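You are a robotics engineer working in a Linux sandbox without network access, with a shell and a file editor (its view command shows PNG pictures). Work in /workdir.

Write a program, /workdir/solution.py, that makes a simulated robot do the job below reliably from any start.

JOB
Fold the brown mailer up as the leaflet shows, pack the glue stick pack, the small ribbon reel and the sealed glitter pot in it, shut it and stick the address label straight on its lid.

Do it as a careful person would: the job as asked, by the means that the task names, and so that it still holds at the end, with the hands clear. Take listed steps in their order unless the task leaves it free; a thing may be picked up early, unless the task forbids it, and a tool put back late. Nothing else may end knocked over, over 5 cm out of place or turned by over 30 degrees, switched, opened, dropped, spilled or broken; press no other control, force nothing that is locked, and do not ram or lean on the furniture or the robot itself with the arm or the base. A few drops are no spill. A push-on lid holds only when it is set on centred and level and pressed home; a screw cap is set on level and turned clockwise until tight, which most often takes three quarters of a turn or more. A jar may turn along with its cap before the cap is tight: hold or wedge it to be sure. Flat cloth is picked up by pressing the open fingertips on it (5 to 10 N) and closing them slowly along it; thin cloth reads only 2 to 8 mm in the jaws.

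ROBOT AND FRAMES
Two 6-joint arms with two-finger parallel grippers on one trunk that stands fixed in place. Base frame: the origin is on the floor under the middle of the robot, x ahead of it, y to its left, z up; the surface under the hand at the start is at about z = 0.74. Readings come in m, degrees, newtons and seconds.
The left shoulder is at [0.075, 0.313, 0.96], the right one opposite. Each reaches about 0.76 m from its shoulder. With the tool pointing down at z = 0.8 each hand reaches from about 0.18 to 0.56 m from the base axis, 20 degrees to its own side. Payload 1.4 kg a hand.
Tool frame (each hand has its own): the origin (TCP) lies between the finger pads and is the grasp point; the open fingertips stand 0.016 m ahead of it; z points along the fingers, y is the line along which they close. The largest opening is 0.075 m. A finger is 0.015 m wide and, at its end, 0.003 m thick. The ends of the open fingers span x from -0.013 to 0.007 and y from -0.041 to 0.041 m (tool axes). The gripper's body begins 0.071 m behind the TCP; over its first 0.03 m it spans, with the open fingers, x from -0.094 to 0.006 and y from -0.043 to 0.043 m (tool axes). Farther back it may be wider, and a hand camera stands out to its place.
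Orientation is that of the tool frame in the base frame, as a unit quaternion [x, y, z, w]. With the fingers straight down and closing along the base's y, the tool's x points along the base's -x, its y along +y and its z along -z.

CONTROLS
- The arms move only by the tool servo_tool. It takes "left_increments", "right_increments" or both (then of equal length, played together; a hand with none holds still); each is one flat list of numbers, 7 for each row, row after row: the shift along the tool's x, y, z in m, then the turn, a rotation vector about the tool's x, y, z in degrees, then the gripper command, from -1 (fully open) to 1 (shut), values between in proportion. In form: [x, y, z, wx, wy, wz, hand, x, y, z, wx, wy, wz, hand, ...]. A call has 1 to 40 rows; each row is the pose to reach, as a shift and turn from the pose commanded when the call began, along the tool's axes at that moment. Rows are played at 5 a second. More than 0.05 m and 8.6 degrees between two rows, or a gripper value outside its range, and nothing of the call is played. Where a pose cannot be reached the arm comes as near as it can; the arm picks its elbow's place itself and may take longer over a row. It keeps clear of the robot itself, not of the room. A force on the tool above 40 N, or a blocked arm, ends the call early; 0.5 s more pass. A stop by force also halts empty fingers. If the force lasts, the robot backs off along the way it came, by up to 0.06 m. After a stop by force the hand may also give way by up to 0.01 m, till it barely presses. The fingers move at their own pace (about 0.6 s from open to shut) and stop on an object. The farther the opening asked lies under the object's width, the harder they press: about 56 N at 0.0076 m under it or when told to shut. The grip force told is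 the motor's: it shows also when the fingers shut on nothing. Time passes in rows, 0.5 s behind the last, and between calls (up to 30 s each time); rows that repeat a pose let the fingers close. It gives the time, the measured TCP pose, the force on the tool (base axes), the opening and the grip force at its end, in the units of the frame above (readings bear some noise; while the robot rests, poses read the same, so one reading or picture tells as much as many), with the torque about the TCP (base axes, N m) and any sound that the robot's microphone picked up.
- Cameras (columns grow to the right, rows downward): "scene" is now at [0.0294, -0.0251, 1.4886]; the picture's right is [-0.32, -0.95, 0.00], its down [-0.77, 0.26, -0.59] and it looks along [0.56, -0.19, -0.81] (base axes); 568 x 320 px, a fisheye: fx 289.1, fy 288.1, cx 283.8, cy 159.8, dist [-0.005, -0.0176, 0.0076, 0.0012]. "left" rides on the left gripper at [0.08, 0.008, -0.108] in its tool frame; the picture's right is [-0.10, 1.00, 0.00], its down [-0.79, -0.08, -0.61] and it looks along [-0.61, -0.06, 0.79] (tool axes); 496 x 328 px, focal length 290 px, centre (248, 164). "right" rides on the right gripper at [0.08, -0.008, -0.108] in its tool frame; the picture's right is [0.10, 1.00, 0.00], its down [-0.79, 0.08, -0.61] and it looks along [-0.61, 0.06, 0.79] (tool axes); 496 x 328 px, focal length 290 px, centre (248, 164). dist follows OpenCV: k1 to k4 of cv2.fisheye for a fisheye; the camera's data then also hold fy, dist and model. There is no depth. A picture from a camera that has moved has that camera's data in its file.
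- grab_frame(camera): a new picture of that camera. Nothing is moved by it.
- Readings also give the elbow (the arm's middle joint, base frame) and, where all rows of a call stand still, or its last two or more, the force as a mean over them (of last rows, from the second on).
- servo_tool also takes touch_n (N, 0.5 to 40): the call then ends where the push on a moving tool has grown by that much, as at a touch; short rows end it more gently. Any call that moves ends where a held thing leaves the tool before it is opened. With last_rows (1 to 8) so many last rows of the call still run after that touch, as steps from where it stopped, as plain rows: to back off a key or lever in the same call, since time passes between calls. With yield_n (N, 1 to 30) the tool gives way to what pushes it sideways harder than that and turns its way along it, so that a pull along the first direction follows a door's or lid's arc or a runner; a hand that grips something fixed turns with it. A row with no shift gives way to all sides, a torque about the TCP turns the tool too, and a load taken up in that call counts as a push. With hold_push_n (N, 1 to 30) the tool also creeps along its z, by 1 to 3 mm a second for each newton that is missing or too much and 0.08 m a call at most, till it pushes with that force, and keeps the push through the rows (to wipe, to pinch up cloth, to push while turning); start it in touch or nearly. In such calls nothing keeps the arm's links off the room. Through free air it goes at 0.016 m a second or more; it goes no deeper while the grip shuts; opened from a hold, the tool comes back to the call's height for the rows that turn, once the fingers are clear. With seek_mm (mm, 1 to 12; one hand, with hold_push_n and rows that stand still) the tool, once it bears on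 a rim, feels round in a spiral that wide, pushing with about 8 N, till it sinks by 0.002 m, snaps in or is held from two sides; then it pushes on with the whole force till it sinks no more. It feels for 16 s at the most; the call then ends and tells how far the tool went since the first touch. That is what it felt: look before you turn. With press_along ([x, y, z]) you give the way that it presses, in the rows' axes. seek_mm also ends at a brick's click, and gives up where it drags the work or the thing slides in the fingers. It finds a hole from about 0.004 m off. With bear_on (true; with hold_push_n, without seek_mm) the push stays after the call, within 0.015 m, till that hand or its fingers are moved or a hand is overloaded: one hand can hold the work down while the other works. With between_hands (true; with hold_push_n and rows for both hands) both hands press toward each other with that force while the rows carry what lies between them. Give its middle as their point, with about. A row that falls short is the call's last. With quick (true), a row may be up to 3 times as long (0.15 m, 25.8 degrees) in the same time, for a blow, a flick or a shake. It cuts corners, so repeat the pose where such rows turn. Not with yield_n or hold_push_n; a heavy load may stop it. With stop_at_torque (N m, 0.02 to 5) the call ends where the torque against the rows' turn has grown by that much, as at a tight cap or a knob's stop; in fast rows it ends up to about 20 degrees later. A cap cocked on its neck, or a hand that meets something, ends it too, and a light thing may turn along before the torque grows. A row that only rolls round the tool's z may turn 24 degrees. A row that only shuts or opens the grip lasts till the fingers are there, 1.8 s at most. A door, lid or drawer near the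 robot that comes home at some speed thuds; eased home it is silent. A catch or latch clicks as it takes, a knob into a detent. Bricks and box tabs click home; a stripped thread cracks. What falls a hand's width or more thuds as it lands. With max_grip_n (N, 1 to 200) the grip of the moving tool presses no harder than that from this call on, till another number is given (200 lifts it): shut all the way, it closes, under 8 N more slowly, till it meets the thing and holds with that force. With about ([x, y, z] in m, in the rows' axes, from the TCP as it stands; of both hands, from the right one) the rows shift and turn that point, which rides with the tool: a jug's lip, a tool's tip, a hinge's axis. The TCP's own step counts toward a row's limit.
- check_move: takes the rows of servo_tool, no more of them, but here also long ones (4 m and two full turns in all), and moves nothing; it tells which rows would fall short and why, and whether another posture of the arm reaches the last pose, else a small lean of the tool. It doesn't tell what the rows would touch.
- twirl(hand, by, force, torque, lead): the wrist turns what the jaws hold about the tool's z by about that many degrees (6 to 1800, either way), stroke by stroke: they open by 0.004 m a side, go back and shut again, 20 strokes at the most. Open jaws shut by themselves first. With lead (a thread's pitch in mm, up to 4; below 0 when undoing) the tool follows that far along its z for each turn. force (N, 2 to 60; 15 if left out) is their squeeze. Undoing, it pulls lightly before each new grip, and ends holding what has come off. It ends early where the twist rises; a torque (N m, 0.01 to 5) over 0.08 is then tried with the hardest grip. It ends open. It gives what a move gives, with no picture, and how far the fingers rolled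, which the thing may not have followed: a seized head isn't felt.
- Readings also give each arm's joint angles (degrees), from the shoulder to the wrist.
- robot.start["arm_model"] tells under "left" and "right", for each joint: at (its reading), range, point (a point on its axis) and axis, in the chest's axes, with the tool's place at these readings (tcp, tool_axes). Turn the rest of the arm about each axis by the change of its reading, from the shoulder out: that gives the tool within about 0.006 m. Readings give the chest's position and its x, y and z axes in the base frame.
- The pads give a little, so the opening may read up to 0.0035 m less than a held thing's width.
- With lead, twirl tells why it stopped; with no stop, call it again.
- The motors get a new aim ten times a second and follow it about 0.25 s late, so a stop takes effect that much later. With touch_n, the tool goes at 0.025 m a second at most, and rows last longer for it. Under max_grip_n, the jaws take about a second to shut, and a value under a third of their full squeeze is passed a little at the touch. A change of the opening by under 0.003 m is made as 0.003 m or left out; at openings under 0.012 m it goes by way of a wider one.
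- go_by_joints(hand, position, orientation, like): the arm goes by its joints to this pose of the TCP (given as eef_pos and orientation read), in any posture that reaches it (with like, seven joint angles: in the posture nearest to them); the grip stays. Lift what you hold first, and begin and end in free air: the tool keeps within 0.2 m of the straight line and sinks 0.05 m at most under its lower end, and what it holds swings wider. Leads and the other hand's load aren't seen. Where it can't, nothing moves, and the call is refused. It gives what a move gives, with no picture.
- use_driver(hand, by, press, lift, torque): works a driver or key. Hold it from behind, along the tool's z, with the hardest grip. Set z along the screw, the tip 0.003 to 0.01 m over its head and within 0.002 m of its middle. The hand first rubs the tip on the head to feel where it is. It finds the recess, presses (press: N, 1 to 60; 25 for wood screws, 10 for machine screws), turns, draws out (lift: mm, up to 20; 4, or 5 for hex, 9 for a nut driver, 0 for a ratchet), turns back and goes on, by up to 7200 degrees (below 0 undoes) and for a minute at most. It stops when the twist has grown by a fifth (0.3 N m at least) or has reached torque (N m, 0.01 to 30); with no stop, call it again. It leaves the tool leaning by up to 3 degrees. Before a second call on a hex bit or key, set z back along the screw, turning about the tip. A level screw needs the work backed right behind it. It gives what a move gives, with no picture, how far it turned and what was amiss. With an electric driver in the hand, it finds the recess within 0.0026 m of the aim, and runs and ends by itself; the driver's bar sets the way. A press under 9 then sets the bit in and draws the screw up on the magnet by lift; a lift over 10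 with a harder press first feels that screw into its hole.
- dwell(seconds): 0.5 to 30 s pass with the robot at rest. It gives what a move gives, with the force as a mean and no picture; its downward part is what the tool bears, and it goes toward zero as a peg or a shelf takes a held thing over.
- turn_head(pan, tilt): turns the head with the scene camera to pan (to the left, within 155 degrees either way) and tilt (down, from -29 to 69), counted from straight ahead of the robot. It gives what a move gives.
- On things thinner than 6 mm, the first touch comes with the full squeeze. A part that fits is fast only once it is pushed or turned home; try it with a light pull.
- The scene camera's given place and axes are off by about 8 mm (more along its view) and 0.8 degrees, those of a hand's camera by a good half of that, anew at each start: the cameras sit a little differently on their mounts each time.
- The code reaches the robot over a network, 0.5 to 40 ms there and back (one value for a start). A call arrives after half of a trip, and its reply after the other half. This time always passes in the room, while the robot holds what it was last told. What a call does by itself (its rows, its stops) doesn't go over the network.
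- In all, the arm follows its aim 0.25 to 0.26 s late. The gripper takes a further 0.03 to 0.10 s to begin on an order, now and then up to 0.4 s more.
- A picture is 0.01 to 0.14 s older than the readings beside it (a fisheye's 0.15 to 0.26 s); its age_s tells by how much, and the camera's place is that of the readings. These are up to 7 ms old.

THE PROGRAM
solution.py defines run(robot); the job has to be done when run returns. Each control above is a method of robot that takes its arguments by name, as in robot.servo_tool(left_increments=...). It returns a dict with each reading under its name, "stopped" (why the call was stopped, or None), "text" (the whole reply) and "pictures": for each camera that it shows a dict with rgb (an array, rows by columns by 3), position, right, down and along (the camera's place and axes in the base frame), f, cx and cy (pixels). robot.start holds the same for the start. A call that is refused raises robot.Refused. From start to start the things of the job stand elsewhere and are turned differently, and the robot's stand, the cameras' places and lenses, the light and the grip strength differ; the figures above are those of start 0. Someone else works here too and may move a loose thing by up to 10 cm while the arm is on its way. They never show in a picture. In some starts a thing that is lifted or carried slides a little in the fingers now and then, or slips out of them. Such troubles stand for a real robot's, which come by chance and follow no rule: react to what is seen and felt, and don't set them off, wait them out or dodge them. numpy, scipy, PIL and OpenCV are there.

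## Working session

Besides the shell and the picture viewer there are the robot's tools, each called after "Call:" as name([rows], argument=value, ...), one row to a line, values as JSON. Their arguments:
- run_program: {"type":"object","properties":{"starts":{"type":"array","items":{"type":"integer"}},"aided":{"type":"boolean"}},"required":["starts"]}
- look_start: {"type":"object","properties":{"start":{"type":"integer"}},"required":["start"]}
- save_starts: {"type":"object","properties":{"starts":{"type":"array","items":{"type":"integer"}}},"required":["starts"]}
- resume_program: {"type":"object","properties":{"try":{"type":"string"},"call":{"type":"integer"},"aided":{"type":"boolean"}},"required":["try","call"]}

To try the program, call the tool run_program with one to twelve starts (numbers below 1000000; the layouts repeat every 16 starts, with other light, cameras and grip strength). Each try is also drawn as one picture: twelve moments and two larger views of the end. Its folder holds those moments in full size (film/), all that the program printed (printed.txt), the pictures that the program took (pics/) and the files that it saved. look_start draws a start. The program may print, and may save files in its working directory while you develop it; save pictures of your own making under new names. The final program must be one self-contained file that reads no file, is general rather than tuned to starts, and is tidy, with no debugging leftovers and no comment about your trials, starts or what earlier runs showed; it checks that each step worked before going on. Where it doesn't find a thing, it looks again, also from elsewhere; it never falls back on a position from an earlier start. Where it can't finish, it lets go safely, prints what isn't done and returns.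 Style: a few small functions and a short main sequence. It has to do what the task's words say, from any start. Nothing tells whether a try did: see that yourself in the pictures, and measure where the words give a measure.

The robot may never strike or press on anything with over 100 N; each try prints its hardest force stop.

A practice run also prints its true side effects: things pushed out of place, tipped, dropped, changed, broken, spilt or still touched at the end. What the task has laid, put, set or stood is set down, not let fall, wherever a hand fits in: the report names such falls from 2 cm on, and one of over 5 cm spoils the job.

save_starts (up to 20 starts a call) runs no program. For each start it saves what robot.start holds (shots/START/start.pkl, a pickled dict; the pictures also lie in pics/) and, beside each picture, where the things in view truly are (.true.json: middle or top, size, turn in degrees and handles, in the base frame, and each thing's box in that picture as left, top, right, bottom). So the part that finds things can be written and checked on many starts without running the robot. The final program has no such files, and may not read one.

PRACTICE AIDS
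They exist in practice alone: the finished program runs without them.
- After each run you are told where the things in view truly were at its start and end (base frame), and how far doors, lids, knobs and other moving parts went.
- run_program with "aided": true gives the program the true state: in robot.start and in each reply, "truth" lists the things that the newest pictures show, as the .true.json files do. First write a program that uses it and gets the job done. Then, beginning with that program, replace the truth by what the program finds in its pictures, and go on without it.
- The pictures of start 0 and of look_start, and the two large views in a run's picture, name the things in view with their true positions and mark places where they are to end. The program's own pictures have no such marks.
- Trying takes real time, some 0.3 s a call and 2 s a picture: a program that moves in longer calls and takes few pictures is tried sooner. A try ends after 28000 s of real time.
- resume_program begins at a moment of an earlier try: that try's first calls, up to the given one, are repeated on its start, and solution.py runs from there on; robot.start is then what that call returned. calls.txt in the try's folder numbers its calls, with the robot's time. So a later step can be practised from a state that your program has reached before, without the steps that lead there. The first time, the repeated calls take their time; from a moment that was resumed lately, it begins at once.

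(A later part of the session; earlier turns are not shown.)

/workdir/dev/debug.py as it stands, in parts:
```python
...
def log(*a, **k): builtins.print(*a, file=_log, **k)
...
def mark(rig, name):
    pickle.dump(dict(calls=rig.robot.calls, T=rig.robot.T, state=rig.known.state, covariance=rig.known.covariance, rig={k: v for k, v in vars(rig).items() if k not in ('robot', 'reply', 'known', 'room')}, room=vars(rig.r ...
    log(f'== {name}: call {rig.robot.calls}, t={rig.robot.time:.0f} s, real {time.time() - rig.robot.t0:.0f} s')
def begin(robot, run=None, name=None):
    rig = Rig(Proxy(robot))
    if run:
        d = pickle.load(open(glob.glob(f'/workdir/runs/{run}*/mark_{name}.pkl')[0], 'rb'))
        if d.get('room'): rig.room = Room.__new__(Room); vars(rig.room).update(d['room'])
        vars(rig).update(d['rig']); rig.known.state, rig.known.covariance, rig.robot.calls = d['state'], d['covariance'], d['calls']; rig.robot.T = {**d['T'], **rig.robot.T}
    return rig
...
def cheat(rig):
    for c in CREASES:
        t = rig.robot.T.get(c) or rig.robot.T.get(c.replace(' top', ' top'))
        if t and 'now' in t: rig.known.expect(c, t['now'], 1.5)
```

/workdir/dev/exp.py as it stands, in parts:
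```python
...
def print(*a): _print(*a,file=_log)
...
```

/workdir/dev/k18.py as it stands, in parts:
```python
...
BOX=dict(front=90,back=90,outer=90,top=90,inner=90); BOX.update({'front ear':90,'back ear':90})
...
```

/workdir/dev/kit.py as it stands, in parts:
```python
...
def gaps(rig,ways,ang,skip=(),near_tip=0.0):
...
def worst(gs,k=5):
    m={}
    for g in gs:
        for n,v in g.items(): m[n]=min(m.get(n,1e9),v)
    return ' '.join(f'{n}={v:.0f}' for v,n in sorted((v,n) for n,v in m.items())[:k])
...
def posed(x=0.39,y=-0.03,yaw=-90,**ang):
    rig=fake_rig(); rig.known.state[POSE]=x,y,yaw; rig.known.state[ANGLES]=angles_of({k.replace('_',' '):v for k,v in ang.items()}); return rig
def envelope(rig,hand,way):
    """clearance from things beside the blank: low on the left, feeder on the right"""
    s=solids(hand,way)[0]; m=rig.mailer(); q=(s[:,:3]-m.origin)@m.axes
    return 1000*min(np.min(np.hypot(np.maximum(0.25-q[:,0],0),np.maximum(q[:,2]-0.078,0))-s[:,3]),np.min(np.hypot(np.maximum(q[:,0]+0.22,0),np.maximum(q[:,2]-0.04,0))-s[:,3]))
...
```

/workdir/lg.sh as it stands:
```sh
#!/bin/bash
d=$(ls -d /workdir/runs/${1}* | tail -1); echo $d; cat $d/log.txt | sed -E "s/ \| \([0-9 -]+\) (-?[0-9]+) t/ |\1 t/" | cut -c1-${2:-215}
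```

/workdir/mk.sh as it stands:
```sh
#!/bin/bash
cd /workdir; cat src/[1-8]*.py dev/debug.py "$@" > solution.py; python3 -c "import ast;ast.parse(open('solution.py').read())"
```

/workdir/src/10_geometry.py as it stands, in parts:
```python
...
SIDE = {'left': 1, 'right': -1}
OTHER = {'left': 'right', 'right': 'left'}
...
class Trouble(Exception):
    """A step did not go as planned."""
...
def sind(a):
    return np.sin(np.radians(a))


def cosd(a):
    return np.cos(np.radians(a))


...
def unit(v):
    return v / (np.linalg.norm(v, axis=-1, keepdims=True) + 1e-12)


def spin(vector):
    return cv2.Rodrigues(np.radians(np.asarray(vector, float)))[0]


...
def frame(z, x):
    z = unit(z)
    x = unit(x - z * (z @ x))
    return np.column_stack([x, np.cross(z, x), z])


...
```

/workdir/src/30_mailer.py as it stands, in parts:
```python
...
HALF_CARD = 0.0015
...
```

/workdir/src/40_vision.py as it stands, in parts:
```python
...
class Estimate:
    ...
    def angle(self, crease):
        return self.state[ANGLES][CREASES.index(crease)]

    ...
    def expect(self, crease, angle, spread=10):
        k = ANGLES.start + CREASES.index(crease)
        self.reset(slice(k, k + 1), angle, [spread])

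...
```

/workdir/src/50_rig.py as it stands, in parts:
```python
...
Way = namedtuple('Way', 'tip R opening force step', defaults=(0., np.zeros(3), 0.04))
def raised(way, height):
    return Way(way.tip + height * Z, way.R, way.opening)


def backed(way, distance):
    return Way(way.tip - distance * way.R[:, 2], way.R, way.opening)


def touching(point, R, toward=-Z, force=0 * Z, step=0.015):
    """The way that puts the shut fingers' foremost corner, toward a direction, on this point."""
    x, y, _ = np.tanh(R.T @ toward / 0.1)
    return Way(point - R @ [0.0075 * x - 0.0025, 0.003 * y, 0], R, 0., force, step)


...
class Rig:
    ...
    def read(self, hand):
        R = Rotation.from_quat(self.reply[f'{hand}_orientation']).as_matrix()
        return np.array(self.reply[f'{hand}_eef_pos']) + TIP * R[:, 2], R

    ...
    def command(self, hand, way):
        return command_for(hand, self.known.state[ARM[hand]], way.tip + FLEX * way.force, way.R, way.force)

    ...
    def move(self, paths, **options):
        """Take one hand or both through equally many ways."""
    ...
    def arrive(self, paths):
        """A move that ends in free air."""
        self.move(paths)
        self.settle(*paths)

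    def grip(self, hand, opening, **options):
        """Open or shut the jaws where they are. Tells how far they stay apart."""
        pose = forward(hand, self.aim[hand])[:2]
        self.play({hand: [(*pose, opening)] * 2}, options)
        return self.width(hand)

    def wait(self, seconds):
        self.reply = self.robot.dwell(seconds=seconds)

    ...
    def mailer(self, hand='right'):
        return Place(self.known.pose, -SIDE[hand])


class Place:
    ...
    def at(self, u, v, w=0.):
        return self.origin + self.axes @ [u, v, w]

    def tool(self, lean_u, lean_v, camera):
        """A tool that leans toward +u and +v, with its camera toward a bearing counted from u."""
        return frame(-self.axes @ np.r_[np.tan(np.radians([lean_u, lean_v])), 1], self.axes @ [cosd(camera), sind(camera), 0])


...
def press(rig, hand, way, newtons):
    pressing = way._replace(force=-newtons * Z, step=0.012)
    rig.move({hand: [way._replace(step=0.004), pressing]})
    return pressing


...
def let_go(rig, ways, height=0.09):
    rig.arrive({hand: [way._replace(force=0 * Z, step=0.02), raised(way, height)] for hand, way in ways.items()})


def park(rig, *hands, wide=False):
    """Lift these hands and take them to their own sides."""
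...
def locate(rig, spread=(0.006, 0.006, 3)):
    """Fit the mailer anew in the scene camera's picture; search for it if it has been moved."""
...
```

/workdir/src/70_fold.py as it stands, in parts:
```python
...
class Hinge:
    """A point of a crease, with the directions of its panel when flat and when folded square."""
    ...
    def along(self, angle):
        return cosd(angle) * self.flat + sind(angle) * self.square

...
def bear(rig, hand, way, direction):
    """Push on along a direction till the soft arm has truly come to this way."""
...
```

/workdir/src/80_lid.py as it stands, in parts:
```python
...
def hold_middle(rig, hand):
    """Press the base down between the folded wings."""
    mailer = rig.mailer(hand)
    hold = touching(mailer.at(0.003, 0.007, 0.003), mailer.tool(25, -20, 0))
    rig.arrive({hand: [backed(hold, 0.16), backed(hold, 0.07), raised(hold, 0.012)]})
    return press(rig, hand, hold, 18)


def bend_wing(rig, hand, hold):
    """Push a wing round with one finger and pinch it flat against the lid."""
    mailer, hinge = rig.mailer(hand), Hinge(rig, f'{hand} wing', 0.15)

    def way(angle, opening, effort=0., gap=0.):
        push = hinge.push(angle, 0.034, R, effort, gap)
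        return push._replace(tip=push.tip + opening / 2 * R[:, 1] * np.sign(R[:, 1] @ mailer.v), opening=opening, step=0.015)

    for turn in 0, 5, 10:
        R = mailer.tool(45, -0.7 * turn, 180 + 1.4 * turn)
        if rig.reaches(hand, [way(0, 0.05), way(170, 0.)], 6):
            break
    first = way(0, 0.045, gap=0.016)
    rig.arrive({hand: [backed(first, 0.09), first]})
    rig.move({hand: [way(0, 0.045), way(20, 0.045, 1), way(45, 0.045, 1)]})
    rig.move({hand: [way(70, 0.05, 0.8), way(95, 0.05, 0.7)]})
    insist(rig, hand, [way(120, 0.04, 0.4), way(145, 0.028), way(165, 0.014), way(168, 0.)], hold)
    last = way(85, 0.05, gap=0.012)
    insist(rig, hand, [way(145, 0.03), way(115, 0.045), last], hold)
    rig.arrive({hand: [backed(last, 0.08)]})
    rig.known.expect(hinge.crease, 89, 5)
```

```bash
cd /workdir && cat > dev/k20.py <<'E'
exec(open('/workdir/dev/k18.py').read().split('for hand in SIDE')[0])
BOX['wing']=91
def holder(rig,lu,lv,cam,v=0):
    mh=rig.mailer('left'); return touching(mh.at(0.085,v/1000,0.056),mh.tool(lu,lv,cam),force=-18*Z)
def flap_way(rig,psi,u,lean,cam,opening=0.):
    m=rig.mailer(); h=Hinge(rig,'flap',u/1000,{'back':90,'lid':0}); T=spin(psi*np.cross(h.flat,h.square))
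    return Way(h.point+0.015*h.along(psi),T@m.tool(lean,0,cam),opening)
def corner_way(rig,phi,psi,u,lean,cam,a=0.02,d=0.034):
    m=rig.mailer(); h=Hinge(rig,'flap',u/1000,{'back':90,'lid':phi})
    A=h.point-a*h.flat-HALF_CARD*h.square; B=h.point+d*h.along(psi)-HALF_CARD*h.along(psi+90)
    y=unit(A-B); down=np.cross(m.u,y); down*=-np.sign(down[2])
    return Way((A+B)/2,frame(cosd(lean)*down-sind(lean)*m.u,m.u*cosd(cam)),np.linalg.norm(A-B))
if __name__=='__main__':
  for u,lean,cam in (0,20,0),(0,35,0),(15,45,0),(0,10,0),(0,20,180),(0,35,180):
    out=[]
    for x,y in (0.38,0.02),(0.41,-0.02),(0.39,-0.11):
        rig=posed(x,y,-90); gs=[]
        for psi in 0,50,95:
            w=flap_way(rig,psi,u,lean,cam)
            g=gaps(rig,{'right':w,'left':holder(rig,35,-15,290)},{**BOX,'flap':psi},skip=[('r','flap'),('l','left top'),('l','left inner'),('l','left outer'),('l','left front ear'),('l','left back ear')]); g['env']=envelope(rig,'right',w); gs.append(g)
        out.append(worst(gs,3))
    print('flap',u,lean,cam,' | '.join(out))
  for u,lean,cam in (-30,20,0),(-20,35,0),(0,35,0),(-30,45,0),(-30,20,180),(-30,35,180):
    out=[]
    for x,y in (0.38,0.02),(0.41,-0.02),(0.39,-0.11):
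        rig=posed(x,y,-90); gs=[]
        for phi,psi in (50,57),(52,90),(58,115),(66,115):
            w=corner_way(rig,phi,psi,u,lean,cam)
            g=gaps(rig,{'right':w,'left':holder(rig,35,-15,290)},{**BOX,'flap':psi,'lid':phi},skip=[('r','flap'),('r','lid'),('l','left top'),('l','left inner'),('l','left outer'),('l','left front ear'),('l','left back ear')]); g['env']=envelope(rig,'right',w); gs.append(g)
        out.append(worst(gs,4))
    print('shut',u,lean,cam,' | '.join(out))
E
python3 dev/k20.py
```

```text
flap 0 20 0 r:stand=-17 r:joint=-13 l:Lwing=5 | r:joint=-16 r:stand=4 l:Lwing=5 | r:joint=-35 r:stand=-23 l:Lwing=5
flap 0 35 0 r:joint=-18 r:stand=-11 l:Lwing=5 | r:joint=-20 l:Lwing=5 r:stand=9 | r:joint=-39 r:stand=-19 l:Lwing=5
flap 15 45 0 r:joint=-22 r:stand=-4 l:Lwing=5 | r:joint=-23 l:Lwing=5 r:lid=10 | r:joint=-41 r:stand=-12 l:Lwing=5
flap 0 10 0 r:stand=-16 r:joint=-10 l:Lwing=5 | r:joint=-12 l:Lwing=5 r:stand=6 | r:joint=-30 r:stand=-20 l:Lwing=5
flap 0 20 180 r:joint=-22 r:stand=-0 r:Rwing=2 | r:joint=-23 r:Rwing=2 l:Lwing=5 | r:joint=-39 r:stand=-8 r:Rwing=2
flap 0 35 180 r:joint=-20 r:Rwing=-1 l:Lwing=5 | r:joint=-20 r:Rwing=-1 l:Lwing=5 | r:joint=-33 r:Rwing=-1 l:Lwing=5
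shut -30 20 0 l:Lwing=1 l:lid=3 r:front=6 hands=20 | l:Lwing=1 l:lid=3 r:front=6 hands=20 | l:Lwing=1 l:lid=3 r:front=6 r:joint=20
shut -20 35 0 l:Lwing=1 l:lid=3 r:front=5 l:flap=22 | l:Lwing=1 l:lid=3 r:front=5 l:flap=22 | l:Lwing=1 l:lid=3 r:front=5 r:joint=10
shut 0 35 0 l:Lwing=1 l:lid=3 r:front=5 l:flap=22 | l:Lwing=1 l:lid=3 r:front=5 l:flap=22 | l:Lwing=1 l:lid=3 r:front=5 r:joint=7
shut -30 45 0 l:Lwing=1 l:lid=3 r:front=5 l:flap=22 | l:Lwing=1 l:lid=3 r:front=5 l:flap=22 | l:Lwing=1 l:lid=3 r:front=5 r:joint=9
shut -30 20 180 r:joint=-15 l:Lwing=1 l:lid=3 r:front=5 | r:joint=-7 l:Lwing=1 l:lid=3 r:front=5 | l:Lwing=1 l:lid=3 r:joint=4 r:front=5
shut -30 35 180 r:joint=-14 l:Lwing=1 r:front=1 l:lid=3 | r:joint=-5 l:Lwing=1 r:front=1 l:lid=3 | l:Lwing=1 r:front=1 l:lid=3 r:Rwing=3
```

```bash
cd /workdir && cat > dev/k21.py <<'E'
__name__='x'; exec(open('/workdir/dev/k20.py').read())
def flap_way(rig,phi,psi,u,lean,cam,opening=0.):
    m=rig.mailer(); h=Hinge(rig,'flap',u/1000,{'back':90,'lid':phi}); T=spin((phi+psi)*np.cross(h.flat,h.square))
    return Way(h.point+0.015*h.along(psi),T@m.tool(lean,0,cam),opening)
for phi,psi in (-10,80),(-20,95),(-30,100),(-40,100),(-45,110):
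  for u,lean,cam in (0,20,0),(0,35,0):
    out=[]
    for x,y in (0.38,0.02),(0.41,-0.02),(0.39,-0.11):
        rig=posed(x,y,-90); gs=[]
        for a,b in (0,0),(phi/2,psi/2),(phi,psi):
            w=flap_way(rig,a,b,u,lean,cam)
            g=gaps(rig,{'right':w,'left':holder(rig,38,-15,290)},{**BOX,'flap':b,'lid':a},skip=[('r','flap'),('r','lid'),('l','left wing'),('l','left top'),('l','left inner'),('l','left outer'),('l','left front ear'),('l','left back ear')]); g['env']=envelope(rig,'right',w); gs.append(g)
        out.append(worst(gs,3))
    print('flap',phi,psi,u,lean,cam,' | '.join(out), np.round(rig.command('right',w)[0]))
E
python3 dev/k21.py
```

```text
flap -10 80 0 20 0 l:flap=19 r:joint=19 l:lid=20 | r:joint=17 l:flap=19 l:lid=20 | l:flap=19 l:lid=20 r:joint=22 [ 39.  16. 153. -59. 107. -77.]
flap -10 80 0 35 0 l:flap=19 l:lid=20 r:joint=30 | l:flap=19 l:lid=20 r:joint=29 | r:joint=18 l:flap=19 l:lid=20 [ 29.  16. 157. -67.  82. -80.]
flap -20 95 0 20 0 l:flap=19 r:joint=19 l:lid=20 | r:joint=17 l:flap=19 l:lid=20 | r:joint=16 l:flap=19 l:lid=20 [ 37.  25. 151. -72. 106. -81.]
flap -20 95 0 35 0 l:flap=19 l:lid=20 r:joint=21 | l:flap=19 r:joint=20 l:lid=20 | r:joint=10 l:flap=19 l:lid=20 [ 28.  25. 155. -78.  82. -83.]
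flap -30 100 0 20 0 l:flap=19 r:joint=19 l:lid=20 | r:joint=17 l:flap=19 l:lid=20 | l:flap=19 l:lid=20 r:joint=24 [ 35.  23. 147. -60. 103. -78.]
flap -30 100 0 35 0 l:flap=19 l:lid=20 r:joint=30 | l:flap=19 l:lid=20 r:joint=29 | l:flap=19 l:lid=20 r:joint=21 [ 26.  23. 151. -67.  79. -81.]
flap -40 100 0 20 0 l:flap=19 r:joint=19 l:lid=20 | r:joint=17 l:flap=19 l:lid=20 | l:flap=19 l:lid=20 r:joint=24 [ 32.  19. 139. -39.  98. -75.]
flap -40 100 0 35 0 l:flap=19 l:lid=20 l:back=34 | l:flap=19 l:lid=20 r:joint=34 | l:flap=19 l:lid=20 r:joint=32 [ 23.  19. 143. -47.  76. -78.]
flap -45 110 0 20 0 l:flap=19 r:joint=19 l:lid=20 | r:joint=17 l:flap=19 l:lid=20 | l:flap=19 l:lid=20 r:joint=24 [ 32.  24. 141. -51.  99. -77.]
flap -45 110 0 35 0 l:flap=19 l:lid=20 r:Rwing=31 | l:flap=19 l:lid=20 r:Rwing=31 | l:flap=19 l:lid=20 r:joint=30 [ 23.  25. 144. -58.  77. -80.]
```

```bash
cd /workdir && python3 - <<'E'
s=open('src/80_lid.py').read()
s=s.replace("""    rig.move({hand: [way(0, 0.045), way(20, 0.045, 1), way(45, 0.045, 1)]})
    rig.move({hand: [way(70, 0.05, 0.8), way(95, 0.05, 0.7)]})
""","""    rig.move({hand: [way(0, 0.045), way(20, 0.045, 2), way(40, 0.045, 1.5, 0, 0.042)]})
    bear(rig, hand, way(40, 0.045, 1.5, 0, 0.042), -mailer.v)
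    rig.move({hand: [way(70, 0.05, 0.9), way(95, 0.05, 0.8)]})
""").replace("""def way(angle, opening, effort=0., gap=0.):
        push = hinge.push(angle, 0.034, R, effort, gap)""","""def way(angle, opening, effort=0., gap=0., radius=0.035):
        push = hinge.push(angle, radius, R, effort, gap)""").replace("hold = touching(mailer.at(0.003, 0.007, 0.003), mailer.tool(25, -20, 0))","hold = touching(mailer.at(0.003, 0.012, 0.003), mailer.tool(25, -25, 0))")
s+='''

def hold_wall(rig, hand):
    """Press on the top of a side wall, clear of the lid."""
    mailer = rig.mailer(hand)
    hold = touching(mailer.at(0.085, -0.01, 0.057), mailer.tool(34, -15, 290))
    rig.arrive({hand: [backed(hold, 0.08), raised(hold, 0.012)]})
    return press(rig, hand, hold, 14)


def bend_flap(rig):
    """Take the tuck flap between the jaws and turn it forward, while the lid leans back to make room for the arm."""
    mailer = rig.mailer()

    def way(lid, flap, effort=0., opening=0.):
        hinge = Hinge(rig, 'flap', 0, {'lid': lid})
        return Way(hinge.point + 0.012 * hinge.along(flap), spin((lid + flap) * mailer.u) @ mailer.tool(30, 0, 0), opening, -4 * effort * hinge.square, 0.015)

    first, last = way(0, 0, opening=0.04), way(-10, 57, opening=0.03)
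    rig.arrive({'right': [backed(first, 0.07), first]})
    if rig.grip('right', 0) < 0.001:
        raise Trouble('the flap was missed')
    rig.move({'right': [way(0, 20, 0.7), way(-12, 60, 1)]})
    rig.move({'right': [way(-28, 100, 1)]})
    rig.wait(10)
    rig.move({'right': [way(-18, 80, 0.5), last._replace(opening=0.)]})
    rig.grip('right', last.opening)
    rig.arrive({'right': [backed(last, 0.06)]})
    rig.known.expect('lid', -10, 5)
    rig.known.expect('flap', 57, 6)


def across_corner(rig, lid, flap, push=(0, 0), gap=0.):
    """The way that puts one fingertip on the lid and the other on the flap, and pushes with this force (v, w)."""
    mailer, hinge = rig.mailer(), Hinge(rig, 'flap', -0.02, {'lid': lid})
    on_lid = hinge.point - 0.025 * hinge.flat - HALF_CARD * hinge.square
    on_flap = hinge.point + 0.034 * hinge.along(flap) - (HALF_CARD + gap) * hinge.along(flap + 90)
    down = unit(np.cross(on_lid - on_flap, mailer.u))
    return Way((on_lid + on_flap) / 2, frame(cosd(30) * down - sind(30) * mailer.u, mailer.u), np.linalg.norm(on_lid - on_flap),
               push[0] * mailer.v + push[1] * Z, 0.012)


def tuck_flap(rig, hold):
    mailer, now = rig.mailer(), rig.known.angle('lid')
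    way = lambda lid, **options: Hinge(rig, 'lid', -0.02).push(lid, 0.08, mailer.tool(30, 0, 0), opening=0.07, **options)
    behind = lambda w: w._replace(tip=w.tip + (w.opening + 0.006) * 0 * mailer.v)
    first = way(now, effort=0, gap=0.012)
    log('first', mailer.axes.T @ (first.tip - mailer.origin) * 1000)
'''
open('src/80_lid.py','w').write(s[:s.index('\n\ndef tuck_flap')])
E
cat > dev/r22.py <<'E'
def test(robot):
    rig = begin(robot, '076', 'wings'); cheat(rig)
    for hand in 'left',:
        hold = hold_middle(rig, OTHER[hand])
        bend_wing(rig, hand, hold)
        rig.arrive({OTHER[hand]: [hold._replace(force=0 * Z, step=0.02), backed(hold, 0.07), backed(hold, 0.16)]})
        park(rig, *SIDE); rig.grip(hand, 0)
        locate(rig)
    mark(rig, 'wings')
    hold = hold_wall(rig, 'left')
    bend_flap(rig)
    let_go(rig, {'left': hold}, 0.03); park(rig, *SIDE); locate(rig)
    mark(rig, 'flap')
E
./mk.sh dev/r22.py
```

```text
(no output)
```

Call:
resume_program(try="076_start9", call=252, aided=true)

```text
start 9: the program ran to its end; ended at 624 s after 31 calls; force stops 0; side effects: none; picture: runs/077_start9/film.png
truly, at the start (base frame, m): brown mailer middle [0.428, 0.02, 0.741], turned -122.0 degrees; glue stick pack middle [0.567, 0.437, 0.757], turned -169.0 degrees; brown mailer inside top [0.431, 0.018, 0.743], turned -122.0 degrees; small ribbon reel middle [0.495, 0.286, 0.764], turned 36.0 degrees; sealed glitter pot middle [0.448, 0.405, 0.765], turned 146.0 degrees; address label middle [0.488, -0.289, 0.815], turned -122.0 degrees; label feeder middle [0.527, -0.314, 0.777], turned -122.0 degrees; brown mailer right inner wall middle [0.336, -0.128, 0.741], turned to -0.0 degrees (shut 90.0, open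 0.0); brown mailer right wall top middle [0.351, -0.103, 0.741], turned to -0.0 degrees (shut 90.0, open 0.0); order parts board middle [0.49, 0.346, 0.746], turned -90.0 degrees; brown mailer right back ear middle [0.436, -0.112, 0.741], turned to 0.0 degrees (shut 90.0, open 0.0); brown mailer right outer wall middle [0.367, -0.078, 0.741], turned to -0.0 degrees (shut 90.0, open 0.0); brown mailer right lid wing middle [0.509, -0.144, 0.741], turned to 0.0 degrees (shut 90.0, open 0.0); brown mailer right front ear middle [0.306, -0.031, 0.741], turned to -0.0 degrees (shut 90.0, open 0.0)
truly, at the end (base frame, m): brown mailer middle [0.394, -0.019, 0.741], turned -90.0 degrees; glue stick pack middle [0.567, 0.437, 0.757], turned -169.0 degrees; brown mailer inside top [0.398, -0.019, 0.743], turned -90.0 degrees; small ribbon reel middle [0.495, 0.286, 0.764], turned 36.0 degrees; sealed glitter pot middle [0.448, 0.405, 0.765], turned 146.0 degrees; address label middle [0.474, -0.299, 0.815], turned -114.0 degrees; brown mailer right wall top middle [0.394, -0.105, 0.795], turned to 85.9 degrees (shut 90.0, open 0.0); brown mailer right lid wing middle [0.434, -0.096, 0.847], turned to 91.0 degrees (shut 90.0, open 0.0); brown mailer right outer wall middle [0.394, -0.108, 0.768], turned to 89.5 degrees (shut 90.0, open 0.0); brown mailer right inner wall middle [0.394, -0.101, 0.769], turned to 93.3 degrees (shut 90.0, open 0.0); brown mailer left wall top middle [0.394, 0.066, 0.794], turned to 94.8 degrees (shut 90.0, open 0.0); label feeder middle [0.516, -0.317, 0.777], turned -114.0 degrees; order parts board middle [0.49, 0.346, 0.746], turned -90.0 degrees; brown mailer left lid wing middle [0.434, 0.057, 0.847], turned to 91.1 degrees (shut 90.0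, open 0.0); brown mailer left outer wall middle [0.394, 0.069, 0.768], turned to 89.5 degrees (shut 90.0, open 0.0); brown mailer left inner wall middle [0.394, 0.062, 0.768], turned to 84.4 degrees (shut 90.0, open 0.0)
truly, parts that move: brown mailer right inner wall turns from 90 (shut) to 0 (open) degrees: -0 at the start, -0 to 93.3 on the way, 93.3 at the end; brown mailer right wall top turns from 90 (shut) to 0 (open) degrees: -0 at the start, -0 to 86.2 on the way, 85.9 at the end; brown mailer right back ear turns from 90 (shut) to 0 (open) degrees: 0 at the start, 0 to 0 on the way, 0 at the end; brown mailer right outer wall turns from 90 (shut) to 0 (open) degrees: -0 at the start, -0 to 89.5 on the way, 89.5 at the end; brown mailer right lid wing turns from 90 (shut) to 0 (open) degrees: 0 at the start, 0 to 172 on the way, 91 at the end; brown mailer right front ear turns from 90 (shut) to 0 (open) degrees: -0 at the start, -0 to -0 on the way, -0 at the end; brown mailer left wall top turns from 90 (shut) to 0 (open) degrees: 88.7 at the start, 87.9 to 94.8 on the way, 94.8 at the end; brown mailer left lid wing turns from 90 (shut) to 0 (open) degrees: 0.1 at the start, 0.1 to 172 on the way, 91.1 at the end
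```

```bash
cd /workdir && ./lg.sh "" 150
```

```text
/workdir/runs/077_start9
253 arrive: r(-6 9 15) e(-4 -5 -3) F(2 -3 1) w0 |-91 t0 back=91 front=90 LbackE=89 LfrontE=89 Linner=91 Louter=90 Ltop=88 Lwing=2 lid=2 RbackE=89 Rfro
254 press: r(7 12 1) e(8 -2 -5) F(1 -4 22) w0 |-91 t0 
255 arrive: l(-107 87 107) e(2 -4 3) F(-0 -0 0) w44 |-91 t0 
256 bend_wing: l(-107 52 97) e(6 4 2) F(1 5 -1) w44 |-91 t0 Lwing=17 lid=13
257 bear: l(-108 48 97) e(6 6 2) F(-0 4 -1) w44 |-91 t0 Lwing=24
258 bend_wing: l(-67 32 94) e(12 -4 -0) F(-0 -1 -0) w50 |-91 t0 Lwing=110 lid=1
259 insist: l(-61 37 96) e(4 3 1) F(-2 -2 -1) w40 |-91 t0 back=90 Lwing=125
260 insist: l(-55 38 95) e(-2 1 -1) F(-2 -1 1) w28 |-91 t0 Lwing=140
261 insist: l(-50 44 95) e(-3 3 -1) F(-2 -0 0) w12/1N |-91 t0 Lwing=164
262 insist: l(-50 45 95) e(-4 8 -2) F(-3 2 0) w6/23N |-91 t0 Lwing=172
263 insist: l(-53 41 93) e(-1 2 -2) F(-1 -2 -0) w30 |-91 t0 Lwing=144
264 insist: l(-67 34 92) e(-0 -1 -2) F(1 1 -1) w46 |-91 t0 Lwing=116
265 insist: l(-97 43 95) e(0 2 1) F(0 -1 0) w50 |-91 t0 Lwing=91
266 arrive: l(-153 41 149) e(0 -0 -2) F(0 -0 0) w50 |-91 t0 
267 arrive: r(62 -46 139) e(2 2 -1) F(-2 1 0) w0 |-91 t0 
268 arrive: l(-318 -155 189) e(-1 2 -1) F(0 2 1) w50 r(283 -143 193) e(0 -0 3) F(-1 1 -0) w0 |-91 t0 
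269 grip l(-318 -157 189) F(0 0 -2) w0.0/35N |-91 t0 
270   look scene ok n300 0.80  (400 -20 -91) front=89~1 back=90~1 LfrontE=89~2 LbackE=89~2 Louter=90~1 Ltop=88~1 Linner=90~1 Lwing=87~2 RfrontE=89~1 R
== wings: call 270, t=0 s, real 90 s
271 arrive: l(-81 -11 73) e(1 -4 1) F(-1 -3 0) w0 |-91 t0 
272 press: l(-84 -5 54) e(-2 2 -6) F(0 0 13) w0 |-91 t0 Linner=86 Ltop=93
273 arrive: r(-2 50 166) e(-2 -1 -0) F(-1 4 0) w40 |-91 t0 Linner=85 Ltop=94
274 grip r(-2 50 164) F(1 -0 1) w2.0/50N |-91 t0 lid=-0
275 bend_flap: r(1 63 159) e(1 1 -0) F(-1 -2 1) w2/50N |-90 t0 back=87 flap=55 lid=-6
276 bend_flap: r(0 88 147) e(0 2 1) F(1 -4 3) w2/51N |-90 t0 back=85 flap=96 lid=-19
277 wait 10 |-90 t0 
278 bend_flap: r(-1 60 161) e(-1 1 -0) F(1 -0 -0) w2/50N |-90 t1 back=89 flap=55 lid=-8
279 grip r(-1 60 160) F(-0 0 1) w30.3/0N |-90 t0 
280 arrive: r(29 21 198) e(-1 -0 2) F(-1 2 -1) w30 |-90 t0 
281 arrive: l(-80 -1 90) e(2 5 0) F(-0 -2 -1) w0 |-90 t0 
282 arrive: l(-317 -161 191) e(1 -4 1) F(1 2 -0) w0 r(283 -144 190) e(1 0 -0) F(-0 -3 -1) w30 |-90 t0 
283   look scene ok n329 0.80  (401 -20 -90) front=89~1 back=90~1 lid=-9~2 flap=57~2 LfrontE=89~2 LbackE=89~2 Louter=90~1 Ltop=87~1 Linner=90~1 Lwing=
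== flap: call 283, t=0 s, real 197 s
```

```bash
cd /workdir && python3 - <<'E'
s=open('src/80_lid.py').read()
s=s.replace("mailer.at(0.085, -0.01, 0.057)","mailer.at(0.087, -0.01, 0.057)")
s=s[:s.index('\n\ndef across_corner')]+'''

def across_corner(rig, lid, flap, push=(0, 0), gap=0.):
    """The way that puts one fingertip on the flap and the other on or over the lid, and pushes with this force (v, w)."""
    mailer, hinge = rig.mailer(), Hinge(rig, 'flap', -0.02, {'lid': lid})
    on_flap = hinge.point + 0.034 * hinge.along(flap) - (HALF_CARD + gap) * hinge.along(flap + 90)
    on_lid = hinge.point - 0.025 * hinge.flat - HALF_CARD * hinge.square
    on_lid[2] = max(on_lid[2], on_flap[2])
    down = unit(np.cross(mailer.u, on_flap - on_lid))
    return Way((on_lid + on_flap) / 2, frame(cosd(30) * down - sind(30) * mailer.u, mailer.u), np.linalg.norm(on_lid - on_flap),
               push[0] * mailer.v + push[1] * Z, 0.015)


def tuck_flap(rig):
    """Lower the lid by its flap, then squeeze the corner between them till the flap passes inside the front wall."""
    way = lambda *args: across_corner(rig, *args)
    first = way(rig.known.angle('lid'), rig.known.angle('flap'), (0, 0), 0.014)
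    rig.arrive({'right': [raised(first, 0.03), first]})
    rig.move({'right': [way(10, 68, (-1, -2)), way(28, 70, (0, -2.5))]})
    rig.move({'right': [way(45, 72, (0.5, -2))]})
    rig.move({'right': [way(50, 92, (2, -2))]})
    rig.move({'right': [way(54, 116, (3.5, -2))]})
    rig.move({'right': [way(60, 116, (3.5, -2))]})
    rig.move({'right': [way(66, 116, (3.5, -2))]})
    rig.move({'right': [way(68, 110, (0, -3), 0.02)]})


def press_lid(rig):
    way = lambda *args: across_corner(rig, *args)
    rig.move({'right': [way(78, 125, (-1, -6), 0.035)]})
    last = way(90, 150, (0, -15), 0.03)
    rig.move({'right': [last]})
    rig.wait(10)
    let_go(rig, {'right': last}, 0.06)
'''
open('src/80_lid.py','w').write(s)
E
cat > dev/k22.py <<'E'
exec(open('/workdir/dev/k18.py').read().split('for hand in SIDE')[0])
BOX['wing']=91
for x,y in (0.38,0.02),(0.39,-0.11):
  rig=posed(x,y,-90,**BOX); m=rig.mailer()
  for a in (-8,55,(0,0),0.014),(10,68),(28,70),(45,72),(50,92),(54,116),(66,116),(68,110,(0,0),.02),(78,125,(0,0),.035),(90,150,(0,0),.03):
    w=across_corner(rig,*a); y_=w.R[:,1]*np.sign(w.R[:,1]@m.v)
    print(a,[np.round((w.tip+s*w.opening/2*y_-m.origin)@m.axes*1000) for s in (-1,1)],np.round(w.R[:,2]@m.axes,2),round(w.opening*1000),worst([gaps(rig,{'right':w},{**BOX,'lid':a[0],'flap':min(a[1],116) if a[0]<67 else 90+(90-a[0])*.6})],3))
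E
python3 dev/k22.py
```

```text
(-8, 55, (0, 0), 0.014) [array([-20.,  51., 188.]), array([-20.,  63., 188.])] [-0.5   0.   -0.87] 12 r:flap=10 r:joint=26 r:lid=31
(10, 68) [array([-20.,   1., 161.]), array([-20.,  40., 161.])] [-0.5   0.   -0.87] 39 r:flap=-1 r:lid=8 r:joint=38
(28, 70) [array([-20., -29., 139.]), array([-20.,  18., 139.])] [-0.5   0.   -0.87] 47 r:flap=-1 r:lid=7 r:stand=45
(45, 72) [array([-20., -50., 111.]), array([-20.,  -0., 111.])] [-0.5   0.   -0.87] 50 r:flap=-1 r:lid=0 r:stand=45
(50, 92) [array([-20., -47.,  93.]), array([-20.,  -5., 104.])] [-0.5   0.22 -0.84] 44 r:lid=-1 r:flap=-1 r:front=34
(54, 116) [array([-20., -36.,  80.]), array([-20.,  -8., 100.])] [-0.5   0.49 -0.71] 35 r:flap=-1 r:lid=-1 r:front=25
(66, 116) [array([-20., -40.,  61.]), array([-20., -16.,  86.])] [-0.5   0.63 -0.59] 35 r:flap=-1 r:lid=-1 r:front=7
(68, 110, (0, 0), 0.02) [array([-20., -63.,  59.]), array([-20., -17.,  84.])] [-0.5   0.41 -0.76] 53 r:lid=-1 r:front=9 r:flap=14
(78, 125, (0, 0), 0.035) [array([-20., -66.,  30.]), array([-20., -21.,  71.])] [-0.5   0.59 -0.63] 61 r:lid=-1 r:front=11 r:flap=13
(90, 150, (0, 0), 0.03) [array([-20., -34.,  10.]), array([-20., -23.,  56.])] [-0.5   0.84 -0.21] 47 r:stand=-65 r:table=-4 r:joint=-4
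(-8, 55, (0, 0), 0.014) [array([-20.,  51., 188.]), array([-20.,  63., 188.])] [-0.5   0.   -0.87] 12 r:flap=10 r:joint=26 r:lid=31
(10, 68) [array([-20.,   1., 161.]), array([-20.,  40., 161.])] [-0.5   0.   -0.87] 39 r:flap=-1 r:lid=8 r:joint=37
(28, 70) [array([-20., -29., 139.]), array([-20.,  18., 139.])] [-0.5   0.   -0.87] 47 r:flap=-1 r:lid=7 r:joint=44
(45, 72) [array([-20., -50., 111.]), array([-20.,  -0., 111.])] [-0.5   0.   -0.87] 50 r:flap=-1 r:lid=0 r:stand=45
(50, 92) [array([-20., -47.,  93.]), array([-20.,  -5., 104.])] [-0.5   0.22 -0.84] 44 r:lid=-1 r:flap=-1 r:front=34
(54, 116) [array([-20., -36.,  80.]), array([-20.,  -8., 100.])] [-0.5   0.49 -0.71] 35 r:flap=-1 r:lid=-1 r:front=25
(66, 116) [array([-20., -40.,  61.]), array([-20., -16.,  86.])] [-0.5   0.63 -0.59] 35 r:flap=-1 r:lid=-1 r:front=7
(68, 110, (0, 0), 0.02) [array([-20., -63.,  59.]), array([-20., -17.,  84.])] [-0.5   0.41 -0.76] 53 r:lid=-1 r:front=9 r:flap=14
(78, 125, (0, 0), 0.035) [array([-20., -66.,  30.]), array([-20., -21.,  71.])] [-0.5   0.59 -0.63] 61 r:lid=-1 r:front=11 r:flap=13
(90, 150, (0, 0), 0.03) [array([-20., -34.,  10.]), array([-20., -23.,  56.])] [-0.5   0.84 -0.21] 47 r:stand=-65 r:joint=-37 r:table=-4
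```

```bash
cd /workdir && python3 - <<'E'
s=open('src/80_lid.py').read()
s=s[:s.index('\n\ndef across_corner')]+'''

def astride(mailer, front, rear, push=(0, 0)):
    """The way that puts the two fingertips at these places (v, w, in mm) and pushes with this force (v, w)."""
    (v, w), (dv, dw) = np.add(front, rear) / 2000, np.subtract(rear, front)
    R = spin(np.degrees(np.arctan2(dw, dv)) * mailer.u) @ mailer.tool(30, 0, 0)
    return Way(mailer.at(-0.02, v, w), R, np.hypot(dv, dw) / 1000, push[0] * mailer.v + push[1] * Z, 0.015)


def tuck_flap(rig):
    """Lower the lid by its flap, then squeeze the corner between them till the flap passes inside the front wall."""
    mailer, hinge = rig.mailer(), Hinge(rig, 'flap', -0.02)
    way = lambda *args: astride(mailer, *args)
    first = Way(hinge.point + 0.03 * hinge.along(rig.known.angle('flap')) + 0.02 * mailer.v + 0.02 * Z, mailer.tool(30, 0, 0), 0.04)
    rig.arrive({'right': [raised(first, 0.03), first]})
    rig.move({'right': [way((3, 161), (43, 161), (-1, -2)), way((-28, 139), (18, 139), (0, -2.5))]})
    rig.move({'right': [way((-49, 112), (0, 112), (0.5, -2))]})
    rig.move({'right': [way((-47, 93), (-5, 104), (2, -2))]})
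    rig.move({'right': [way((-36, 80), (-8, 100), (3.5, -2))]})
    rig.move({'right': [way((-38, 70), (-12, 93), (3.5, -2))]})
    rig.move({'right': [way((-40, 61), (-16, 86), (3.5, -2))]})
    rig.move({'right': [way((-66, 62), (-17, 83), (0, -3))]})


def press_lid(rig):
    way = lambda *args: astride(rig.mailer(), *args)
    rig.move({'right': [way((-72, 58), (-22, 70), (-1, -6))]})
    last = way((-74, 56), (-24, 56), (0, -15))
    rig.move({'right': [last]})
    rig.wait(10)
    let_go(rig, {'right': last}, 0.06)
'''
open('src/80_lid.py','w').write(s)
E
cat > dev/r23.py <<'E'
def test(robot):
    rig = begin(robot, '077', 'flap')
    hold = hold_wall(rig, 'left')
    tuck_flap(rig)
    let_go(rig, {'left': hold}, 0.03); park(rig, 'left')
    press_lid(rig)
    park(rig, *SIDE); rig.wait(5)
    rig.known.expect('lid', 88, 3); rig.known.expect('flap', 90, 3); locate(rig)
    mark(rig, 'shut')
E
./mk.sh dev/r23.py
```

```text
(no output)
```

Call:
resume_program(try="077_start9", call=283, aided=true)

```text
start 9: the program ran to its end; ended at 668 s after 19 calls; force stops 0; side effects: none; picture: runs/078_start9/film.png
truly, at the start (base frame, m): brown mailer middle [0.428, 0.02, 0.741], turned -122.0 degrees; glue stick pack middle [0.567, 0.437, 0.757], turned -169.0 degrees; brown mailer inside top [0.431, 0.018, 0.743], turned -122.0 degrees; small ribbon reel middle [0.495, 0.286, 0.764], turned 36.0 degrees; sealed glitter pot middle [0.448, 0.405, 0.765], turned 146.0 degrees; address label middle [0.488, -0.289, 0.815], turned -122.0 degrees; label feeder middle [0.527, -0.314, 0.777], turned -122.0 degrees; brown mailer right inner wall middle [0.336, -0.128, 0.741], turned to -0.0 degrees (shut 90.0, open 0.0); brown mailer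 right wall top middle [0.351, -0.103, 0.741], turned to -0.0 degrees (shut 90.0, open 0.0); order parts board middle [0.49, 0.346, 0.746], turned -90.0 degrees; brown mailer right back ear middle [0.436, -0.112, 0.741], turned to 0.0 degrees (shut 90.0, open 0.0); brown mailer right outer wall middle [0.367, -0.078, 0.741], turned to -0.0 degrees (shut 90.0, open 0.0); brown mailer right lid wing middle [0.509, -0.144, 0.741], turned to 0.0 degrees (shut 90.0, open 0.0); brown mailer right front ear middle [0.306, -0.031, 0.741], turned to -0.0 degrees (shut 90.0, open 0.0)
truly, at the end (base frame, m): brown mailer middle [0.395, -0.013, 0.741], turned -83.0 degrees; glue stick pack middle [0.567, 0.437, 0.757], turned -169.0 degrees; brown mailer inside top [0.399, -0.013, 0.743], turned -83.0 degrees; small ribbon reel middle [0.495, 0.286, 0.764], turned 36.0 degrees; sealed glitter pot middle [0.448, 0.405, 0.765], turned 146.0 degrees; address label middle [0.474, -0.299, 0.815], turned -114.0 degrees; brown mailer right lid wing middle [0.402, -0.089, 0.808], turned to 91.0 degrees (shut 90.0, open 0.0); brown mailer right wall top middle [0.405, -0.098, 0.795], turned to 85.9 degrees (shut 90.0, open 0.0); brown mailer left lid wing middle [0.384, 0.063, 0.808], turned to 91.1 degrees (shut 90.0, open 0.0); brown mailer left wall top middle [0.385, 0.072, 0.794], turned to 94.8 degrees (shut 90.0, open 0.0); brown mailer tuck flap middle [0.342, -0.019, 0.85], turned to 39.9 degrees (shut 90.0, open 0.0); brown mailer right outer wall middle [0.406, -0.101, 0.768], turned to 89.5 degrees (shut 90.0, open 0.0); brown mailer left outer wall middle [0.384, 0.075, 0.768], turned to 89.5 degrees (shut 90.0, open 0.0); order parts board middle [0.49, 0.346, 0.746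], turned -90.0 degrees; label feeder middle [0.516, -0.317, 0.777], turned -114.0 degrees; brown mailer front wall middle [0.344, -0.019, 0.768], turned to 90.9 degrees (shut 90.0, open 0.0)
truly, parts that move: brown mailer right inner wall turns from 90 (shut) to 0 (open) degrees: -0 at the start, -0 to 93.3 on the way, 93.3 at the end; brown mailer right wall top turns from 90 (shut) to 0 (open) degrees: -0 at the start, -0 to 86.1 on the way, 85.9 at the end; brown mailer right back ear turns from 90 (shut) to 0 (open) degrees: 0 at the start, 0 to 0 on the way, 0 at the end; brown mailer right outer wall turns from 90 (shut) to 0 (open) degrees: -0 at the start, -0 to 89.5 on the way, 89.5 at the end; brown mailer right lid wing turns from 90 (shut) to 0 (open) degrees: 0 at the start, 0 to 91.1 on the way, 91 at the end; brown mailer right front ear turns from 90 (shut) to 0 (open) degrees: -0 at the start, -0 to -0 on the way, -0 at the end; brown mailer left lid wing turns from 90 (shut) to 0 (open) degrees: 2.4 at the start, 2.4 to 172 on the way, 91.1 at the end; brown mailer left wall top turns from 90 (shut) to 0 (open) degrees: 88.3 at the start, 87.9 to 94.8 on the way, 94.8 at the end
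```

```bash
cd /workdir && ./lg.sh "" 150
```

```text
/workdir/runs/078_start9
284 arrive: l(-86 -5 74) e(-2 2 1) F(-1 -3 0) w0 |-90 t0 back=89 flap=55 front=90 LbackE=89 LfrontE=89 Linner=84 Louter=90 Ltop=95 Lwing=91 lid=-8 Rba
285 press: l(-86 -9 54) e(-2 -3 -6) F(-1 -0 14) w0 |-90 t0 
286 arrive: r(-19 65 200) e(1 3 7) F(-1 2 1) w40 |-90 t0 
287 tuck_flap: r(-18 -11 130) e(2 -6 -9) F(-1 2 3) w46 |-90 t0 back=91 flap=87 lid=26
288 tuck_flap: r(-20 -25 112) e(0 -1 0) F(-1 3 4) w49/1N |-90 t0 flap=82 lid=41
289 tuck_flap: r(-18 -31 94) e(2 -5 -5) F(-1 -0 4) w44/1N |-90 t0 flap=87 lid=54
290 tuck_flap: r(-16 -30 82) e(4 -8 -8) F(1 -2 2) w34 |-83 t0 back=90 flap=89 lid=66
291 tuck_flap: r(-16 -32 72) e(4 -7 -9) F(3 -5 5) w34 |-83 t0 front=91 lid=72
292 tuck_flap: r(-16 -35 67) e(4 -7 -6) F(3 -5 6) w34/3N |-83 t0 lid=74
293 tuck_flap: r(-17 -45 65) e(3 -4 -7) F(0 1 0) w53 |-83 t0 back=91 flap=56 lid=75
294 arrive: l(-81 -5 92) e(3 2 1) F(0 -1 -1) w0 |-83 t0 
295 arrive: l(-319 -152 189) e(1 -0 -1) F(1 1 -1) w0 |-83 t0 
296 press_lid: r(-13 -57 55) e(7 -10 -9) F(3 -2 7) w50 |-83 t0 flap=46 lid=86
297 press_lid: r(-12 -56 59) e(8 -7 3) F(3 -4 24) w50 |-83 t0 flap=25 lid=88
298 wait 10 |-83 t0 flap=24
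299 arrive: r(-22 -51 111) e(-2 -2 -5) F(2 -2 -1) w50 |-83 t0 flap=40 lid=54
300 arrive: l(-322 -153 192) e(-2 -1 2) F(1 1 -1) w0 r(281 -157 191) e(1 -6 1) F(-1 0 0) w50 |-83 t0 
301 wait 5 |-83 t0 
302   look scene ok n163 0.74  (403 -15 -84) front=89~1 back=91~1 lid=92~2 flap=90~3 LfrontE=89~2 LbackE=89~2 Louter=90~1 Ltop=87~1 Linner=90~1 Lwing=
== shut: call 302, t=0 s, real 132 s
```

```bash
cd /workdir && cut -c1-140 runs/078_start9/log.txt | sed -n 2,14p; ls runs/078_start9/film
```

```text
285 press: l(-86 -9 54) e(-2 -3 -6) F(-1 -0 14) w0 | (394 -19 741) -90 t0 
286 arrive: r(-19 65 200) e(1 3 7) F(-1 2 1) w40 | (394 -19 741) -90 t0 
287 tuck_flap: r(-18 -11 130) e(2 -6 -9) F(-1 2 3) w46 | (394 -19 741) -90 t0 back=91 flap=87 lid=26
288 tuck_flap: r(-20 -25 112) e(0 -1 0) F(-1 3 4) w49/1N | (394 -19 741) -90 t0 flap=82 lid=41
289 tuck_flap: r(-18 -31 94) e(2 -5 -5) F(-1 -0 4) w44/1N | (393 -19 741) -90 t0 flap=87 lid=54
290 tuck_flap: r(-16 -30 82) e(4 -8 -8) F(1 -2 2) w34 | (404 -18 741) -83 t0 back=90 flap=89 lid=66
291 tuck_flap: r(-16 -32 72) e(4 -7 -9) F(3 -5 5) w34 | (404 -18 741) -83 t0 front=91 lid=72
292 tuck_flap: r(-16 -35 67) e(4 -7 -6) F(3 -5 6) w34/3N | (405 -17 741) -83 t0 lid=74
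293 tuck_flap: r(-17 -45 65) e(3 -4 -7) F(0 1 0) w53 | (405 -17 741) -83 t0 back=91 flap=56 lid=75
294 arrive: l(-81 -5 92) e(3 2 1) F(0 -1 -1) w0 | (405 -17 741) -83 t0 
295 arrive: l(-319 -152 189) e(1 -0 -1) F(1 1 -1) w0 | (405 -17 741) -83 t0 
296 press_lid: r(-13 -57 55) e(7 -10 -9) F(3 -2 7) w50 | (395 -19 741) -83 t0 flap=46 lid=86
297 press_lid: r(-12 -56 59) e(8 -7 3) F(3 -4 24) w50 | (395 -19 741) -83 t0 flap=25 lid=88
00_560s.png
01_590s.png
02_590s.png
03_624s.png
04_624s.png
05_624s.png
06_624s.png
07_657s.png
08_657s.png
09_668s.png
10_668s.png
11_668s.png
```

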